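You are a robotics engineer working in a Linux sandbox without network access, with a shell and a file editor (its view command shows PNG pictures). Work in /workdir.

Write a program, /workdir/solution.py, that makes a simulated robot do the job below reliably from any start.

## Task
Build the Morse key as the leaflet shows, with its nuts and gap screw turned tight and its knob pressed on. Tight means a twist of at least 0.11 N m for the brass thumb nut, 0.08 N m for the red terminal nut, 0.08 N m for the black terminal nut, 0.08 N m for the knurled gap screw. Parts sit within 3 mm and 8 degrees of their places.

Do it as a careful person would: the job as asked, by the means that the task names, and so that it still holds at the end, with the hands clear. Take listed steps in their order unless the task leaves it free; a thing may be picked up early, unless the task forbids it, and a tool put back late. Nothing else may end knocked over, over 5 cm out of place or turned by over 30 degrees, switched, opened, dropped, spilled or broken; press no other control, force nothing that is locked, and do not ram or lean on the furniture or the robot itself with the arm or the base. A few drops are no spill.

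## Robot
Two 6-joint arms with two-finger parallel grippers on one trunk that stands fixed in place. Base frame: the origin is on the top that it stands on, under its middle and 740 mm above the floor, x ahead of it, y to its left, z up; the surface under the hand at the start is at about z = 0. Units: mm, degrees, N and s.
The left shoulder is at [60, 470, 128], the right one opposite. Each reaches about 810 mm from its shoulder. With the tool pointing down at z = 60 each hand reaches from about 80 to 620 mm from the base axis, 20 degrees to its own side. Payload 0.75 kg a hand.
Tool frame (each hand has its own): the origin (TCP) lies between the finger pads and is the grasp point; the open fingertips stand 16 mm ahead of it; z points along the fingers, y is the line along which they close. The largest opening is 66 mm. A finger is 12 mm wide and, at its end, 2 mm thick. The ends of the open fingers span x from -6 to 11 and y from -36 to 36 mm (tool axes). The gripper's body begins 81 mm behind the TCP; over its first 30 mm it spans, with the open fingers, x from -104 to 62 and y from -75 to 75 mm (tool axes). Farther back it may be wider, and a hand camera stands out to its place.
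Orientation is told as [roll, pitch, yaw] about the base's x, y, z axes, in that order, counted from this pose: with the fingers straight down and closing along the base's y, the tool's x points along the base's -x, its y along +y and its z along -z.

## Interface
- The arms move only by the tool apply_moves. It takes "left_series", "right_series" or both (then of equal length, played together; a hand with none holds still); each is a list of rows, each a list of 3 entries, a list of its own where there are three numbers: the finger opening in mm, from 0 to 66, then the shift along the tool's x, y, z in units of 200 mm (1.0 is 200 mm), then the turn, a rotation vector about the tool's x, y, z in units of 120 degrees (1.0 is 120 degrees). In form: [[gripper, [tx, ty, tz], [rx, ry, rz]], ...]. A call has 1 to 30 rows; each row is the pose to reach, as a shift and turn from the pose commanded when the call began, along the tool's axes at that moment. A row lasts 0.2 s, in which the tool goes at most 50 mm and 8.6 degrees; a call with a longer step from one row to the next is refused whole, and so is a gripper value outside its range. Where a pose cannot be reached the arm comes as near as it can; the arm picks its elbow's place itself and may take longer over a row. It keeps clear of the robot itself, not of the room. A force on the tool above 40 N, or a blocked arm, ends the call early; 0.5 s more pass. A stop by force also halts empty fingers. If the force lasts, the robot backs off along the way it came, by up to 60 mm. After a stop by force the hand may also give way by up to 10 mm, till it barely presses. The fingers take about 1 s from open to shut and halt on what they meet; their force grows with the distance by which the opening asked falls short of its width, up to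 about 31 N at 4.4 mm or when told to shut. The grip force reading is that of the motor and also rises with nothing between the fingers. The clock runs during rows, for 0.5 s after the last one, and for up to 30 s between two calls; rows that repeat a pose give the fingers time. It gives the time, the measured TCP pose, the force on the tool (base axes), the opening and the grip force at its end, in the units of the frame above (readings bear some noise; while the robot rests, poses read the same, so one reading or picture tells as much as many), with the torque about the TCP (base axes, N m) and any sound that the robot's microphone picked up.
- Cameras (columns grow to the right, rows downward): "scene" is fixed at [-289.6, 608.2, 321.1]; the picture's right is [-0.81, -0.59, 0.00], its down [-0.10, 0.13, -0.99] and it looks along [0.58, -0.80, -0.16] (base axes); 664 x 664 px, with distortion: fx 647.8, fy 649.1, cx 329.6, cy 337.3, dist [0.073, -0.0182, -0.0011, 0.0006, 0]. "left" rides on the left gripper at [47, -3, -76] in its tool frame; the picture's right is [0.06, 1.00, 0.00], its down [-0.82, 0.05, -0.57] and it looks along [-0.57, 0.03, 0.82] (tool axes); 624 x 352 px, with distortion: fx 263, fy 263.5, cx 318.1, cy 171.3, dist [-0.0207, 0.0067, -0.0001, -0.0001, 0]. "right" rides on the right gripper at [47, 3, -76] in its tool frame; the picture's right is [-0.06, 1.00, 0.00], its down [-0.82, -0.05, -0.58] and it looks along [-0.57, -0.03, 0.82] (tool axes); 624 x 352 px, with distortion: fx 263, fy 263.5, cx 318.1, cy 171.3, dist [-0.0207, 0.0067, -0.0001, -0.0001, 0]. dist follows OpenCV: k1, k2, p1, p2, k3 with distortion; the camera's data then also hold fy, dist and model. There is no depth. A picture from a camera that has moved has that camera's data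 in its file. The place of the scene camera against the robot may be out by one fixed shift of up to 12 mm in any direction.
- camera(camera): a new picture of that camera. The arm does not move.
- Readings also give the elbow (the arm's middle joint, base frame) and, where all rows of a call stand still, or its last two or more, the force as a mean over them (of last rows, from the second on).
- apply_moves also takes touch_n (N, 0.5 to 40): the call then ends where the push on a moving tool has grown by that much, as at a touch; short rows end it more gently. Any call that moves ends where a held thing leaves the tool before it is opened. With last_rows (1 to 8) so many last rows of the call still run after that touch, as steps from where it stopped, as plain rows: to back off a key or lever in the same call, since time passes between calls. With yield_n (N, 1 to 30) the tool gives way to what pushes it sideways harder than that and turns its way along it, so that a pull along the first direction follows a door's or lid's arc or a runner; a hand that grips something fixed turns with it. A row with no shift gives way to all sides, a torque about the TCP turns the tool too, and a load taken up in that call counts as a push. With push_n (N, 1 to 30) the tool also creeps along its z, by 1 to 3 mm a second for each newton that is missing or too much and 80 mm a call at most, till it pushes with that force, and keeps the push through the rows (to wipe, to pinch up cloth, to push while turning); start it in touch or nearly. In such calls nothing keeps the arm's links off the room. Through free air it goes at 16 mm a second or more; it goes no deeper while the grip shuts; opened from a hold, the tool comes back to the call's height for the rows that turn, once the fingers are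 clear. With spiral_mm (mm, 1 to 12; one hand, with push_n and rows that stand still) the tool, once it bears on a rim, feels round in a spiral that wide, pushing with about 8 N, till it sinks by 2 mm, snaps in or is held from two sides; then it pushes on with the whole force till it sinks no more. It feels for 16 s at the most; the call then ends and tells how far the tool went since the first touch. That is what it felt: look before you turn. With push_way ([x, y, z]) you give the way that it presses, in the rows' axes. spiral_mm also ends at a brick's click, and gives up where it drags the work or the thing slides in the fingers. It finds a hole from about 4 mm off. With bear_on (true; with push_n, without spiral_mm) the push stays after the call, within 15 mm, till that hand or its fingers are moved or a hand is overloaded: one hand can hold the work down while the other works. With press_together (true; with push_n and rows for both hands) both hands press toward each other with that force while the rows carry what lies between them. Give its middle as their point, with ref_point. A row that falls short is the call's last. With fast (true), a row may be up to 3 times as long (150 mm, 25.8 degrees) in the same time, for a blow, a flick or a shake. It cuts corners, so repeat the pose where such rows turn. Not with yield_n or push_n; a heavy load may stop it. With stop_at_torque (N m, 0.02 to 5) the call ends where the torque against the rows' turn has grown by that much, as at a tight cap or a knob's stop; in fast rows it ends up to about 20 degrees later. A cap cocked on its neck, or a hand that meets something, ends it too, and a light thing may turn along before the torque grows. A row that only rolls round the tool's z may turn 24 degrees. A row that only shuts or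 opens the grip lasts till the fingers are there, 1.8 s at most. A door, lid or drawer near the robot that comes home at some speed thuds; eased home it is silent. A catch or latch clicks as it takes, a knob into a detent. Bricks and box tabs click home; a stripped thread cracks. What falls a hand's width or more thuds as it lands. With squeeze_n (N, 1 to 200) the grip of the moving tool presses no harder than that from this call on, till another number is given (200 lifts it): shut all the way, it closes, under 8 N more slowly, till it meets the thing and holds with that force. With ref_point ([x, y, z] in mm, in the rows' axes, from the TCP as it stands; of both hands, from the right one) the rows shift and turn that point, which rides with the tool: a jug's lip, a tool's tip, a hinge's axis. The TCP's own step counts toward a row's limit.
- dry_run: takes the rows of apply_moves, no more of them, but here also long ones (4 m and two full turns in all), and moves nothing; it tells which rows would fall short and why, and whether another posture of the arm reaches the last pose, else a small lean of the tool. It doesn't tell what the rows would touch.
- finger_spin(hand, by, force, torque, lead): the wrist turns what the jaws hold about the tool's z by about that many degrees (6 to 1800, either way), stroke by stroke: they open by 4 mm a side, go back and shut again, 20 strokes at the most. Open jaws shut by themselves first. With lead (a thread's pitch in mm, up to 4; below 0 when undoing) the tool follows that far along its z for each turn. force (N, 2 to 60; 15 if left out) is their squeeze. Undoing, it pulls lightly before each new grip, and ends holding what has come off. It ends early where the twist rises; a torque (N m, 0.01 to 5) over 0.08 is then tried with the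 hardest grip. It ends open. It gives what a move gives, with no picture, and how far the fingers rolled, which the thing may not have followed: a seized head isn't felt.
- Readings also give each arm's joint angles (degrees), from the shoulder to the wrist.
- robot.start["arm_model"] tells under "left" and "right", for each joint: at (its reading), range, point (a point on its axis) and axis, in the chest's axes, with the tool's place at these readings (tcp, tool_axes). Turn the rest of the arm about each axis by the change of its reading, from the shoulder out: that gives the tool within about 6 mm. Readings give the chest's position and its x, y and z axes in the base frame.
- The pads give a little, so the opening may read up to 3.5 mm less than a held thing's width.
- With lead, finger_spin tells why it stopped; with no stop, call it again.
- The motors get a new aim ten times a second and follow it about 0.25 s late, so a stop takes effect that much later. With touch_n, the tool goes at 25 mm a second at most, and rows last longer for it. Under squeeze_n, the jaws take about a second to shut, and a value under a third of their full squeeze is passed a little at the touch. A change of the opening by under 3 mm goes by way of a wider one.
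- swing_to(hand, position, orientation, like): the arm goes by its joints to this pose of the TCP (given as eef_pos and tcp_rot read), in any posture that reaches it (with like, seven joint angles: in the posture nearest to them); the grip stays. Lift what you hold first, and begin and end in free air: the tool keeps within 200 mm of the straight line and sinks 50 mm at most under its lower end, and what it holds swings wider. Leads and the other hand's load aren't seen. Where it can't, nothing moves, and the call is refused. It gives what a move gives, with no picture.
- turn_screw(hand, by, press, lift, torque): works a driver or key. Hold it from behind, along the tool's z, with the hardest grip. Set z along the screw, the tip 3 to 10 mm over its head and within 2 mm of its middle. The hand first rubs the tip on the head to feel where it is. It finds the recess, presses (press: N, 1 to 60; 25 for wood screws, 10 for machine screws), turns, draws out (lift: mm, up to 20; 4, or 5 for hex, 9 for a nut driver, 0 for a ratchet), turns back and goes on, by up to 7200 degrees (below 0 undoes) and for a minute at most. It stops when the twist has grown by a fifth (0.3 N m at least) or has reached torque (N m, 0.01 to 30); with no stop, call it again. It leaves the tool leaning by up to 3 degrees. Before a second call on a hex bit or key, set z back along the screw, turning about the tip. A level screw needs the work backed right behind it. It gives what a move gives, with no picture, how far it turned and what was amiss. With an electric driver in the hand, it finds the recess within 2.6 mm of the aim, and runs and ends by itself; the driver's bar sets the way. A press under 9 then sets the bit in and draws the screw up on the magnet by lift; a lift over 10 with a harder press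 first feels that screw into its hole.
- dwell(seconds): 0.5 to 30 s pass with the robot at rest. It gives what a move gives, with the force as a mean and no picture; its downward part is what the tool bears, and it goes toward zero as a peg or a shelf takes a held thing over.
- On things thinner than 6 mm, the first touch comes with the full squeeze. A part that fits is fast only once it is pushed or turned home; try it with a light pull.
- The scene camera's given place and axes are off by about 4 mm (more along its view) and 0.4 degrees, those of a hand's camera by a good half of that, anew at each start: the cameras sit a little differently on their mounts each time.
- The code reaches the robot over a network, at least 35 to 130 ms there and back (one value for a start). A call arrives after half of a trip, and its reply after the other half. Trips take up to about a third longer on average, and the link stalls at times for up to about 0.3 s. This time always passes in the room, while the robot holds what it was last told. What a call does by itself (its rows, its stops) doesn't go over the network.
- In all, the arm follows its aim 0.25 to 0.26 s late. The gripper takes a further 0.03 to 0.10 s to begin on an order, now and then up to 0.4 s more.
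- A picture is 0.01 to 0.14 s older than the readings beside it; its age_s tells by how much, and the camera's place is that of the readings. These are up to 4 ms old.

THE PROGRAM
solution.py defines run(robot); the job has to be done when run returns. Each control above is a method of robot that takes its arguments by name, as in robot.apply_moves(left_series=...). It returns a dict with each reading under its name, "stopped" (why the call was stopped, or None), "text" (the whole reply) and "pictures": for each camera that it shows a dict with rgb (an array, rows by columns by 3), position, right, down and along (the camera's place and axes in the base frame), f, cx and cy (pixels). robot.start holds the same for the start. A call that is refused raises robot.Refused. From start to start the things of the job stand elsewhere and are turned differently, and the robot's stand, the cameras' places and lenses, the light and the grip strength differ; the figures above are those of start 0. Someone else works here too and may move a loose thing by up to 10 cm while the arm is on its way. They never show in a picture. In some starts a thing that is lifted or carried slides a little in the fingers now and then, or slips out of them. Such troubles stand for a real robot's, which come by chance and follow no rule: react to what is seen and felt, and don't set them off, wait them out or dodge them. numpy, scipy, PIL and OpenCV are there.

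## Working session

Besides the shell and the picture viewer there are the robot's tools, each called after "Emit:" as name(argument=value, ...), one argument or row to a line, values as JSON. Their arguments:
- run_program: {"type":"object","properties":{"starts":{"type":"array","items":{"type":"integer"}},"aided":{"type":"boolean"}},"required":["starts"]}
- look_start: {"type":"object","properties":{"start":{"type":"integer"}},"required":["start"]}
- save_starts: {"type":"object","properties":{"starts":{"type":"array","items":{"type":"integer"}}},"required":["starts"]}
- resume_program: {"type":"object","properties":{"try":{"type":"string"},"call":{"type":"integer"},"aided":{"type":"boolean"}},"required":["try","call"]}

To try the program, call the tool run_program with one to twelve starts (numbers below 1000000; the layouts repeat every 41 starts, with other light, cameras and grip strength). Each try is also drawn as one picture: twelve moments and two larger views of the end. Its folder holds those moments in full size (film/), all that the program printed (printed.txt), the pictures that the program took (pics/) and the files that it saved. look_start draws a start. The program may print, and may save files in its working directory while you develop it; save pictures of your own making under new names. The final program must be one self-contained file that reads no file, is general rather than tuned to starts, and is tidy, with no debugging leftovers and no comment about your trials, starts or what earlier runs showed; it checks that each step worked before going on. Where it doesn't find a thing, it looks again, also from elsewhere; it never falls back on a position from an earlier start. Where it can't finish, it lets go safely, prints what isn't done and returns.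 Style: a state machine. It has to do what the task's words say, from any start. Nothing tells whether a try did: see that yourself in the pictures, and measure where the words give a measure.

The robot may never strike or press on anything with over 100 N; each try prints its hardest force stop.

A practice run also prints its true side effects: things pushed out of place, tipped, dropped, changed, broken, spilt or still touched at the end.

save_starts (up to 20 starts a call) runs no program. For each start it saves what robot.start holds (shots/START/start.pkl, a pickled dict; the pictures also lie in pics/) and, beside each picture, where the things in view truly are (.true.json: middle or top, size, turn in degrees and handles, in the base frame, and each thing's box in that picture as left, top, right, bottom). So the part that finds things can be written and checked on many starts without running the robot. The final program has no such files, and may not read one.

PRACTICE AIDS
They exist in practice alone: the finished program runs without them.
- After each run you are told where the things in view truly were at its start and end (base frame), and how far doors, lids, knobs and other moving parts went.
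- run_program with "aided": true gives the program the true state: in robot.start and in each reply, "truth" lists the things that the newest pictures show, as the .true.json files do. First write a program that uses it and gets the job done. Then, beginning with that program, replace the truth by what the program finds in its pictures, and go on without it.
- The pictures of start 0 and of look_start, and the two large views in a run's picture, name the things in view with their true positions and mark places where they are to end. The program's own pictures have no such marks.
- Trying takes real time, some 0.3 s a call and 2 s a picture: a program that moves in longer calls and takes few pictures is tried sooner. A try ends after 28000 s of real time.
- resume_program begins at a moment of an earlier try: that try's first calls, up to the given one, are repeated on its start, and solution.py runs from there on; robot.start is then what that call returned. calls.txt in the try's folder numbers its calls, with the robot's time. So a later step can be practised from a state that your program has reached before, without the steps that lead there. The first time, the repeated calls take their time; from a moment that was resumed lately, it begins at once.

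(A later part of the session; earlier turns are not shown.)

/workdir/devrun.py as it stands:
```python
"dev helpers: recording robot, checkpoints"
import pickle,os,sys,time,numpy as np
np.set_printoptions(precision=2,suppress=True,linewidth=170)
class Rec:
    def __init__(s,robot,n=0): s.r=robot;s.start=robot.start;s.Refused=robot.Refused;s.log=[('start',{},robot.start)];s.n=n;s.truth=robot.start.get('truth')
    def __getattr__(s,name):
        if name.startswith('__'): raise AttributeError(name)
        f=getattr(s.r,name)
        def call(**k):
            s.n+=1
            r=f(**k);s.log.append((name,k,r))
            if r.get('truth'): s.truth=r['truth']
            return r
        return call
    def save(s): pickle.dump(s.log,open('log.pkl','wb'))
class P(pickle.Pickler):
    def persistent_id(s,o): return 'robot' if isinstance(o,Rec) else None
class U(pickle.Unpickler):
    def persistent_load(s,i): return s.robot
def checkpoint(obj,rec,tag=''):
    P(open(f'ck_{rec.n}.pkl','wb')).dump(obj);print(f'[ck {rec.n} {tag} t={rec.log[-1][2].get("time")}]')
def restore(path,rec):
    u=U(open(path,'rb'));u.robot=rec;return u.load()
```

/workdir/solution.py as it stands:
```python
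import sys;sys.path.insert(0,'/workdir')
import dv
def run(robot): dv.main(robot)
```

```bash
cd /workdir; cut -c1-175 runs/028_start15/log.txt | grep -v ' base q0.[4-9]' | sed -n 1,125p
```

```text
[0] t=0 coil spring: SURVEY
[22] t=16 coil spring: CALIBRATE
  [25] base q0.30 n1286 [40.4 -8.4 -7. ] 
[36] t=44 coil spring: CHART
  sightings {'coil spri': [(0.35, 264, 142), (0.35, 188, -38)], 'contact s': [(0.68, 262, -10), (0.44, 216, -118)], 'lever': [(0.67, 480, -66), (0.22, 576, -246)], 'bridge': [
[36] t=44 coil spring: SEEK
  [38] identify coil spring s-8 c [265.1 139.4  15.8] tilt 0 head -0 true [194.0, -31.0, 7.0] z0 0.0 tilt 0 yaw -8.0
coil spring: not at the place where it was seen
[38] t=57 coil spring: SEEK
  [41] identify coil spring s11 c [189.5 -34.4   6.5] tilt 0 head 0 true [194.0, -31.0, 7.0] z0 0.0 tilt 0 yaw -8.0
[41] t=64 coil spring: GRASP
  plan right yaw -0 lean 6 grip 6 open 29 cost 0.2 joints [76. 27. 92. -7. 57. 81.] 0.4s
  [43] seen s-11 q0.00 d [ 0.  0.  0. -0.  0.] c [189.5 -34.4   6.5] tilt 0  true [195.0, 34.0, 7.0] z0 0.0 tilt 0 yaw -8.0
coil spring: it is gone
[44] t=71 coil spring: SEEK
  [46] identify coil spring s-7 c [213.6 -19.9  15.8] tilt 0 head -0 true [195.0, 64.0, 7.0] z0 0.0 tilt 0 yaw -8.0
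coil spring: not at the place where it was seen
[46] t=74 coil spring: SEEK
coil spring: a move ended early (stopped in row 3 (right hand): the arm was blocked (upper arm on something outside); the commanded pose is now the measured one)
[49] t=88 coil spring: RECOVER
[51] t=90 coil spring: SEEK
  [53] identify coil spring s-5 c [ 302.5 -161.6   15.8] tilt 0 head 0 true [195.0, 64.0, 7.0] z0 0.0 tilt 0 yaw -8.0
  [53] identify coil spring s-4 c [ 298.6 -132.4   15.8] tilt 0 head -0 true [195.0, 64.0, 7.0] z0 0.0 tilt 0 yaw -8.0
coil spring: not at the place where it was seen
[53] t=93 coil spring: SEEK
  [56] base q0.36 n531 [ 0.4 -1.7  1.4] 
  [56] base q0.35 n533 [ 0.3 -2.2  0.5] (4.0,)
  [56] base q0.36 n537 [ 0.3 -2.4  0.2] (12.0,)
  [56] identify coil spring s-7 c [281.  259.8   6.8] tilt 0 head 0 true [195.0, 64.0, 7.0] z0 0.0 tilt 0 yaw -8.0
coil spring: not at the place where it was seen
[56] t=100 coil spring: SEEK
[56] t=100 coil spring: SURVEY
[78] t=118 coil spring: CHART
[78] t=118 coil spring: SEEK
  [81] identify coil spring s13 c [190.4  62.1   6.7] tilt 0 head -0 true [195.0, 64.0, 7.0] z0 0.0 tilt 0 yaw -8.0
[81] t=135 coil spring: GRASP
  plan right yaw -0 lean 0 grip 0 open 29 cost 0.0 joints [76. 47. 57. -0. 75. 78.] 0.4s
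  [84] base q0.31 n388 [-0.1 -0.1 -0. ] 
  [84] seen s17 q0.75 d [-0.6  0.  -0.7  0.2 -0.1] c [189.8  62.1   6. ] tilt 0  true [195.0, 64.0, 7.0] z0 0.0 tilt 0 yaw -8.0
  [86] base q0.26 n295 [-0.   0.3 -0.4] 
  [86] seen s23 q0.80 d [0.1 0.1 0.2 0.  0. ] c [190.   62.1   6.2] tilt 0  true [195.0, 64.0, 7.0] z0 0.0 tilt 0 yaw -8.0
  [88] settle x2 miss [-0.4  0.9  1.3] [ 0.5  0.3 -0.1] F[2.1 2.8 2.8] lead -6.2
  [91] settle x3 miss [-0.2  0.6  0.8] [0.4 0.2 0.1] F[ -2.4 -11.2   0.9] lead -6.9
  [92] shut gap 11.7
  [93] base q0.39 n89 [-0.9 -2.5  1.2] 
  [93] seen s15 q0.71 d [-0.2 -0.1  0.2  0.1 -0.2] c [189.7  61.    6.6] tilt 1  true [195.0, 63.0, 7.0] z0 0.0 tilt 1 yaw -19.0
  [93] seen s18 q0.73 d [-0.6 -0.   1.5  0.  -2.4] c [189.   61.1   7.9] tilt 3  true [195.0, 63.0, 7.0] z0 0.0 tilt 1 yaw -19.0
[94] t=153 coil spring: INSERT
  [96] seen s7 q0.49 d [-0.3  0.6 -0.1  0.3 -0.1] c [343.  -89.1  64.4] tilt 0 key [26.2 -0.4 48.6] true [349.0, -87.0, 66.0] z0 59.0 tilt 1 yaw 70.0
  [96] seen s7 q0.48 d [-0.1  0.5  0.7  6.3 -0. ] c [343.2 -89.9  65.2] tilt 6 key [26.4 -0.2 49.5] true [349.0, -87.0, 66.0] z0 59.0 tilt 1 yaw 70.0
  [98] settle x2 miss [-0.  -0.2 -0.3] [-0.4 -0.3  0.1] F[0.8 1.2 4.2] lead -2.9
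  [99] seen s7 q0.48 d [ 0.2 -0.2 -0.2  0.5 -0.1] c [343.8 -87.3  54.1] tilt 1 key [24.5  0.2 38.3] true [349.0, -85.0, 55.0] z0 48.0 tilt 1 yaw 70.0
  [99] seen s7 q0.49 d [ 0.2 -0.3 -0.1  1.6 -0.1] c [343.7 -87.4  54.3] tilt 2 key [24.5  0.2 38.5] true [349.0, -85.0, 55.0] z0 48.0 tilt 1 yaw 70.0
  [101] settle x2 miss [-0.3  0.2  0.4] [-0.8 -0.2  0.1] F[-0.7 -0.6  3.5] lead -3.5
  [104] bear_down x3 miss [ 0.1 -0.1  1.7] [-1.  -0.1  0. ] F[1.  1.4 7.9] lead -1.4
[106] t=168 coil spring: CHECK
  [107] seen s9 q0.56 d [-0.4 -0.4 -0.  -0.4  0.7] c [343.3 -87.2  37.8] tilt 1 key [24.4 -0.4 22. ] true [349.0, -84.0, 38.0] z0 31.0 tilt 0 yaw 70.0
[107] t=168 coil spring: NEXT
coil spring: done
[107] t=168 contact stud: SEEK
  [109] identify contact stud s18 c [263.1 -10.3  15.7] tilt 0 head 0 true [268.0, -8.0, 16.0] z0 9.0 tilt 0 yaw -15.0
  [109] identify gap screw s-0 c [261.  -14.9  24.9] tilt 0 head -0 true [170.0, -84.0, 16.0] z0 0.0 tilt 0 yaw 67.0
[109] t=170 contact stud: GRASP
  plan right yaw 0 lean 0 grip 0 open 29 cost 0.0 joints [67. 36. 74. -0. 68. 68.] 0.4s
  [111] seen s26 q0.69 d [-0.1 -0.2  0.3  0.  -0.1] c [262.9 -10.5  16. ] tilt 0  true [268.0, -8.0, 16.0] z0 9.0 tilt 0 yaw -15.0
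  [113] seen s28 q0.65 d [-0.2 -0.1  0.2  0.  -0.1] c [262.7 -10.6  16.2] tilt 0  true [268.0, -8.0, 16.0] z0 9.0 tilt 0 yaw -15.0
  [113] seen s28 q0.64 d [-0.6  0.  -0.5  0.   0.2] c [262.  -10.6  15.6] tilt 180  true [268.0, -8.0, 16.0] z0 9.0 tilt 0 yaw -15.0
  [115] settle x2 miss [-0.1  0.7  0.1] [0.4 0.  0.1] F[0.5 1.5 2.4] lead -4.2
  [119] settle x4 miss [0.1 0.1 1.9] [0.2 0.  0. ] F[2.1 3.1 2.3] lead -6.9
  [120] shut gap 11.9
  [121] seen s-3 q0.14 d [ 0.2 -0.1  0.2  0.   0.6] c [262.8 -12.   16.3] tilt 1  true [268.0, -10.0, 16.0] z0 9.0 tilt 1 yaw -15.0
  [121] seen s-4 q0.12 d [ 0.  -0.   0.5  0.   0.9] c [262.7 -12.   16.6] tilt 1  true [268.0, -10.0, 16.0] z0 9.0 tilt 1 yaw -15.0
[122] t=186 contact stud: INSERT
  [124] seen s-4 q0.12 d [ 0.2  0.3  0.1 -0.1  0.1] c [ 342.  -120.6   59.9] tilt 0 key [58.  -1.6 44.4] true [348.0, -118.0, 59.0] z0 52.0 tilt 0 yaw 45.0
  [124] seen s-3 q0.13 d [ 0.3  0.5 -0.1  0.2 -0.1] c [ 342.1 -120.5   59.7] tilt 0 key [57.9 -1.5 44.2] true [348.0, -118.0, 59.0] z0 52.0 tilt 0 yaw 45.0
  [126] settle x2 miss [0.7 0.6 0.4] [-0.  -0.3  0. ] F[-2.1 -2.8  1.9] lead -4.5
  [127] seen s2 q0.20 d [ 0.2  0.3  0.1 -0.2  0.1] c [ 343.4 -119.1   50.2] tilt 0 key [56.5 -0.3 34.7] true [349.0, -116.0, 49.0] z0 43.0 tilt 0 yaw 45.0
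  [127] seen s2 q0.20 d [ 0.2  0.3 -0.  -0.2  0.1] c [ 343.4 -119.    50.1] tilt 0 key [56.4 -0.2 34.6] true [349.0, -116.0, 49.0] z0 43.0 tilt 0 yaw 45.0
  [130] settle x3 miss [-0.3  0.  -0. ] [ 0.  -0.2 -0.1] F[1.  1.3 1.9] lead -4.0
  [132] bear_down x2 miss [-0.  -0.1 -1. ] [-0.  -0.1 -0.1] F[-0.3  0.  11.9] lead 0.2
[134] t=199 contact stud: CHECK
  [135] seen s16 q0.72 d [-0.1 -0.1  1.   1.  -0.6] c [ 343.6 -118.6   39.1] tilt 1 key [56.1 -0.1 23.5] true [349.0, -116.0, 38.0] z0 31.0 tilt 0 yaw 45.0
[135] t=199 contact stud: NEXT
contact stud: done
[135] t=199 lever: SEEK
  [137] identify lever s80 c [479.3 -67.   32.1] tilt 1 head -90 true [484.0, -64.0, 32.0] z0 19.0 tilt 0 yaw -90.0
[137] t=202 lever: GRASP
  plan right yaw -90 lean 1 grip 0 open 29 cost 0.0 joints [ 45.  55.  38.  -1.  85. 136.] 0.0s
  [139] base q0.33 n819 [-0.5 -0.7  0.7] 
  [139] base q0.33 n816 [-0.5 -0.7  0.8] (4.0,)
  [139] base q0.33 n816 [-0.5 -0.7  0.8] (12.0,)
  [139] seen s63 q0.53 d [ 0.2  0.2  0.7 -0.3  0. ] c [479.5 -66.7  32.9] tilt 1  true [484.0, -64.0, 32.0] z0 19.0 tilt 0 yaw -90.0
  [141] base q0.25 n508 [-0.4  0.1  0.1] 
  [141] base q0.26 n512 [-0.   0.8  0.6] (4.0,)
  [141] base q0.26 n515 [0.  0.8 0.6] (12.0,)
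  [141] seen s64 q0.49 d [-0.1  0.1  0.5  0.2  0.1] c [479.4 -66.7  33.3] tilt 1  true [484.0, -64.0, 32.0] z0 19.0 tilt 0 yaw -90.0
  [144] settle x3 miss [ 0.8 -0.1  1.2] [ 0.3 -0.5  0. ] F[-11.8 -12.3  -0.7] lead -7.3
  [148] settle x4 miss [0.1 0.9 3.8] [ 0.6 -0.3 -0.1] F[6.  5.2 3.1] lead -9.8
  [149] shut gap 11.5
  [150] base q0.34 n529 [ 0.2  0.3 -0.1] 
  [150] base q0.34 n529 [ 0.2  0.2 -0.2] (4.0,)
  [150] base q0.34 n529 [ 0.2  0.2 -0.2] (12.0,)
  [150] seen s43 q0.41 d [ 0.  -0.4  0.4  0.3  0.3] c [478.3 -67.   33.6] tilt 0  true [483.0, -64.0, 32.0] z0 19.0 tilt 0 yaw -90.0
  [150] seen s51 q0.43 d [ 0.  -2.2  0.3  1.1  0.3] c [478.3 -69.   33.4] tilt 1  true [483.0, -64.0, 32.0] z0 19.0 tilt 0 yaw -90.0
[151] t=222 lever: INSERT
  [153] seen s50 q0.39 d [-0.1  0.1  0.1  0.5  0.2] c [342.9 -71.3  84.9] tilt 1 key [ 8.8 -1.  63. ] true [348.0, -67.0, 84.0] z0 69.0 tilt 1 yaw -90.0
  [153] seen s49 q0.39 d [-0.1  0.2  0.3  0.6  0.2] c [343.  -71.3  85.1] tilt 1 key [ 8.7 -1.  63.1] true [348.0, -67.0, 84.0] z0 69.0 tilt 1 yaw -90.0
  [156] settle x3 miss [-0.3 -0.7 -0.1] [ 0.1 -0.2  0.1] F[-0.1  0.3  1.3] lead -5.7
  [157] seen s53 q0.38 d [ 0.   0.1  0.2 -0.   0.1] c [344.  -71.7  77.7] tilt 0 key [ 9.1  0.2 55.7] true [349.0, -68.0, 77.0] z0 62.0 tilt 1 yaw -90.0
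  [157] seen s53 q0.38 d [0.  0.2 0.5 0.1 0.1] c [344.  -71.6  77.9] tilt 0 key [ 8.9  0.2 55.9] true [349.0, -68.0, 77.0] z0 62.0 tilt 1 yaw -90.0
  [158] settle x1 miss [ 0.4  0.  -0.4] [ 0.1 -0.1 -0.1] F[-0.2  2.3  1. ] lead -6.8
  [162] bear_down x4 miss [-0.2 -0.5 -0.7] [ 0.1 -0.1 -0. ] F[0.7 0.9 7.5] lead -2.6
[164] t=234 lever: CHECK
  [165] base q0.39 n1102 [0.1 0.2 0.2] 
  [165] base q0.39 n1102 [0.1 0.2 0.2] (4.0,)
  [165] base q0.39 n1102 [0.1 0.2 0.2] (12.0,)
  [165] seen s58 q0.49 d [ 0.4 -0.   3.2  1.6  0.5] c [344.3 -73.4  61.2] tilt 2 key [10.   0.4 39.2] true [349.0, -69.0, 58.0] z0 45.0 tilt 0 yaw -90.0
  lever q0.43 n507 [ 9.8  0.3 36.2] [-0.2  0.2  0.2]
[165] t=234 lever: NEXT
lever: done
[165] t=234 bridge: SEEK
  [168] identify bridge s48 c [414.9 122.7  20.8] tilt 1 head 90 true [419.0, 126.0, 22.0] z0 18.0 tilt 0 yaw -90.0
[168] t=242 bridge: GRASP
  plan left yaw -90 lean 12 grip 12 open 40 cost 0.2 joints [-49.  41.  66.  12.  81.  33.] 0.1s
  [170] base q0.31 n358 [-0.2  0.3  0.1] 
```

View /workdir/runs/028_start15/film.png

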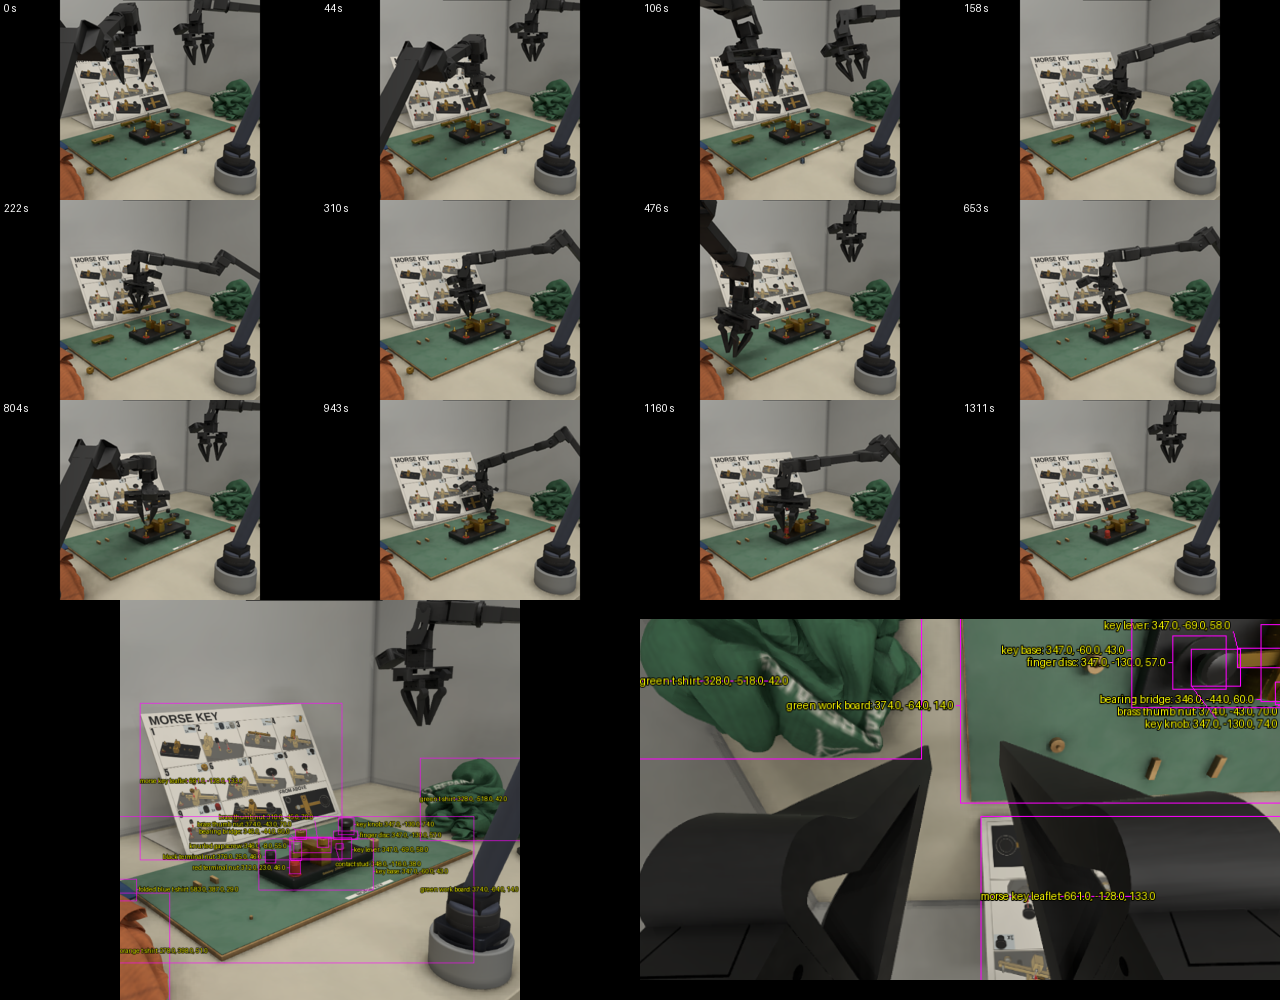

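```bash
cd /workdir; ls; wc -l src/*; cat build.py; cat dv.py
```

```text
__pycache__
base1.pkl
base2.pkl
build.py
cal1.py
cal2.py
cal3.py
cal_parts.py
collect1.py
dev.py
devrun.py
dv.py
exp.py
id.pkl
kin.pkl
kin.py
lib.py
o.sh
off.pkl
off.py
pal.pkl
pal.py
parts.pkl
pics
plot.py
runs
sh.py
shots
solution.py
src
start0
t.py
t1.py
t2.py
t3.py
t4.py
t5.py
t6.py
tru.py
viz.py
   10 src/00_head.py
   96 src/10_geom.py
   74 src/20_shapes.py
   53 src/25_models.py
   70 src/27_kinds.py
   24 src/28_palette.py
  163 src/30_sight.py
  104 src/35_fit.py
  144 src/37_chart.py
   97 src/38_rest.py
  161 src/40_chain.py
  180 src/45_arm.py
  136 src/50_plan.py
  170 src/60_rig.py
  385 src/70_machine.py
 1867 total
import glob,sys
def text(upto='99'): return ''.join(open(f).read() for f in sorted(glob.glob('/workdir/src/*.py')) if f.split('/')[-1][:2]<=upto)
if __name__=='__main__':
    open('/workdir/lib.py','w').write(text())
    if 'final' in sys.argv: open('/workdir/solution.py','w').write(text())
"dev wrapper: logs, overlays, checkpoints"
import sys,os,pickle,time,traceback,zlib
sys.path.insert(0,'/workdir')
import lib
from lib import *
from devrun import Rec,P,U
np.set_printoptions(precision=1,suppress=True,linewidth=200)
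KN=dict(stud=stud,spring=spring,thumb=thumb_nut,gap=gap_screw,knob=knob,red=red_nut,black=black_nut,disc=disc,lever=lever,bridge=bridge)
G=dict(rec=None,b=None,outs=[],pic=None,quiet=0)
def log(*a): print(*a,flush=True)
def truth(kind,near):
    T=G['rec'].truth
    if not T: return ''
    T=T['things'] if isinstance(T,dict) else T
    T=[t for t in T if any(k in t['name'] and K is kind for k,K in KN.items()) and 'morse' not in t['name']]
    if not T: return 'true:none'
    t=min(T,key=lambda t:norm(np.array(t['centre'][:2])-near[:2]));return f"true {t['centre']} z0 {t['foot_top_z'][0]} tilt {t['tilt']} yaw {t['yaw']}"
def flush():
    if G['pic'] is not None:
        n,p=G['pic'];im=cv2.resize(np.uint8(p.rgb.clip(0,255)),None,fx=2,fy=2,interpolation=cv2.INTER_CUBIC)
        for o,c in G['outs']:
            for x,y in o.pixels*2+.5: cv2.circle(im,(int(round(x)),int(round(y))),0,c,-1)
        cv2.imwrite(f'v{n:04d}.jpg',im[...,::-1],[1,92])
    G['pic']=None;G['outs']=[]
def hook(cls,name):
    def deco(f):
        old=getattr(cls,name);setattr(cls,name,lambda *a,**k:f(old,*a,**k))
    return deco
@hook(Rig,'picture')
def _(old,s):
    flush();p=old(s);G['pic']=(G['rec'].n,p);return p
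@hook(Rig,'fit_key')
def _(old,s,p,*a):
    at=s.key_in_camera(s.calibration.state);f=old(s,p,*a)
    if f.length: G['outs'].append((f.outline,(0,255,255)));log(f'  [{G["rec"].n}] base q{f.quality:.2f} n{f.length:.0f}',offset(at,f.at)[:3],a[1:] or '')
    return f
@hook(View,'fit')
def _(old,s,shape,*a):
    f=old(s,shape,*a);G['last']=f
    if f.length and not G['quiet']: G['outs'].append((f.outline,(255,0,255)))
    return f
@hook(Part,'seen')
def _(old,s,view,known):
    p=old(s,view,known)
    if not G['quiet']:
        o=inv(G['b'].rig.key)@p.at;c=carry(p.at,[0,0,np.ptp(p.kind.shape.points[:,2])/2])
        log(f'  [{G["rec"].n}] seen s{p.score:.0f} q{G["last"].quality:.2f} d',offset(s.at,p.at)[:5],'c',c,f'tilt {p.tilt:.0f}',('key '+str(o[:3,3])) if abs(o[0,3])<100 and abs(o[1,3])<46 else '',truth(p.kind,c))
    return p
@hook(lib,'identify')
def _(old,view,kind,*a):
    G['quiet']+=1;p=old(view,kind,*a);G['quiet']-=1;c=carry(p.at,[0,0,np.ptp(kind.shape.points[:,2])/2])
    log(f'  [{G["rec"].n}] identify {kind.name} s{p.score:.0f} c',c,f'tilt {p.tilt:.0f} head {heading(p.at[:3,2] if p.tilt>45 else p.at[:3,0]):.0f}',truth(kind,c))
    f=view.fit(*p.body,spread_of([.01]*6),a[-1]);return p
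@hook(Rig,'follow_lever')
def _(old,s,*a):
    G['last']=None;old(s,*a)
    for st,at in s.built.items():
        if st.kind is lever: log(f'  lever q{G["last"].quality:.2f} n{G["last"].length:.0f}',at[:3,3],turn_vector(at))
@hook(Planner,'picking')
def _(old,s,part,*a):
    t=time.process_time();arm,grip,op=r=old(s,part,*a)
    if arm: h=part.at@grip;log(f'  plan {arm.side} yaw {heading(-h[:3,0]):.0f} lean {lean_of(h):.0f} grip {lean_of(grip):.0f} open {op:.0f} cost {s.strain(arm,h,op,True):.1f} joints',arm.calibration.angles(arm.side,h).round(),f'{time.process_time()-t:.1f}s')
    return r
@hook(Planner,'setting_down')
def _(old,s,arm,kind,grip):
    at=old(s,arm,kind,grip);h=at@grip;log('  set down at',at[:3,3],f'tilt {angle_between(at[:3,2],UP):.0f} lean {lean_of(h):.0f} cost {s.strain(arm,h,kind.width+17,True):.1f}',arm.calibration.angles(arm.side,h).round());return at
def short(a): return f"F{np.array(a.reply[a.side+'_ft_force'])} lead {a.lead:.1f}"
for nm in('settle','bear_down'):
    @hook(Arm,nm)
    def _(old,s,hand,point,*a,nm=nm):
        n=G['rec'].n;old(s,hand,point,*a);log(f'  [{G["rec"].n}] {nm} x{G["rec"].n-n} miss',s.miss(hand,point),offset(s.hand,hand)[3:],short(s))
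@hook(Arm,'stir')
def _(old,s,p,r): old(s,p,r);log(f'  stir {r} h {G["b"].height():.1f}',short(s))
@hook(Arm,'shut')
def _(old,s,q): old(s,q);log(f'  [{G["rec"].n}] shut gap {s.gap}')
@hook(Arm,'roll')
def _(old,s,to,*a,**k):
    r=old(s,to,*a,**k)
    if k: log(f'  [{G["rec"].n}] roll {k["stop_at_torque"]} stop {r} at {s.angles[5]:.0f} gap {s.gap} Tz {G["rec"].log[-2 if r else -1][2][s.side+"_wrist_torque"][2]} tips',carry(inv(G['b'].rig.key)@s.hand,TIP))
    return r
@hook(Arm,'note')
def _(old,s,reply):
    for l in reply.get('text','').splitlines():
        if 'heard' in l: log('  ##',l)
    return old(s,reply)
def now(): return next((r['time'] for _,_,r in reversed(G['rec'].log) if r.get('time') is not None),0)
def main(robot,resume=None,patch=None,until=None):
    out=sys.stdout;sys.stdout=open('log.txt','w');rec=G['rec']=Rec(robot,resume[1] if resume else 0);trail=[]
    try:
        if resume:
            u=U(open(f'/workdir/runs/{resume[0]}/ck_{resume[1]}.pkl','rb'));u.robot=rec;b,state=u.load();b.refused=robot.Refused
        else: b,state=Builder(rec),State.SURVEY
        G['b']=b
        if patch: state=patch(b,state) or state
        while state is not State.DONE:
            name=b.step.kind.name if b.todo else '-'
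            log(f'[{rec.n}] t={now():.0f} {name}: {state.name}');trail.append(name.split()[0][:3].upper()+':' if state is State.SEEK and b.states==0 else '');trail.append(state.name[:3].lower()+' ' if state.name not in('NEXT',) else '')
            if state.name in('SEEK','INSERT','TIGHTEN','SET_DOWN','CHECK') and b.planner:
                keep=b.shots,b.refused;b.shots,b.refused=[],None;save(b,state,rec.n);b.shots,b.refused=keep
            if state is State.SURVEY or state is State.CHART: pass
            state=b.advance(state)
            if state is State.SEEK and b.states<4 and b.shots and not b.rig.built: log('  sightings',{k.name[:9]:[(round(s,2),*a[:2,3].astype(int).tolist()) for s,a in v[:2]] for k,v in b.sightings.items()})
            if until and until(b,state): break
    except Exception: traceback.print_exc(file=sys.stdout);traceback.print_exc(file=out)
    finally:
        flush();sys.stdout=out
        for _,_,r in rec.log[1:]: r.pop('truth',None) if 'pictures' not in r else None
        rec.save();print(''.join(trail).replace('see gra ins che ','ok ').replace('tig che ','T ')[-600:],f't={now():.0f} left {len(b.todo)}')
class PP(P):
    def persistent_id(s,o):
        if isinstance(o,Rec): return 'robot'
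        if isinstance(o,Step): return ('step',STEPS.index(o))
        if isinstance(o,Kind): return ('kind',[k for k,v in vars(lib).items() if v is o][0])
def persistent_load(s,i): return s.robot if i=='robot' else STEPS[i[1]] if i[0]=='step' else getattr(lib,i[1])
U.persistent_load=persistent_load
def save(b,state,n):
    ch=b.rig.chart;PP(open(f'ck_{n}.pkl','wb')).dump((b,state))
```

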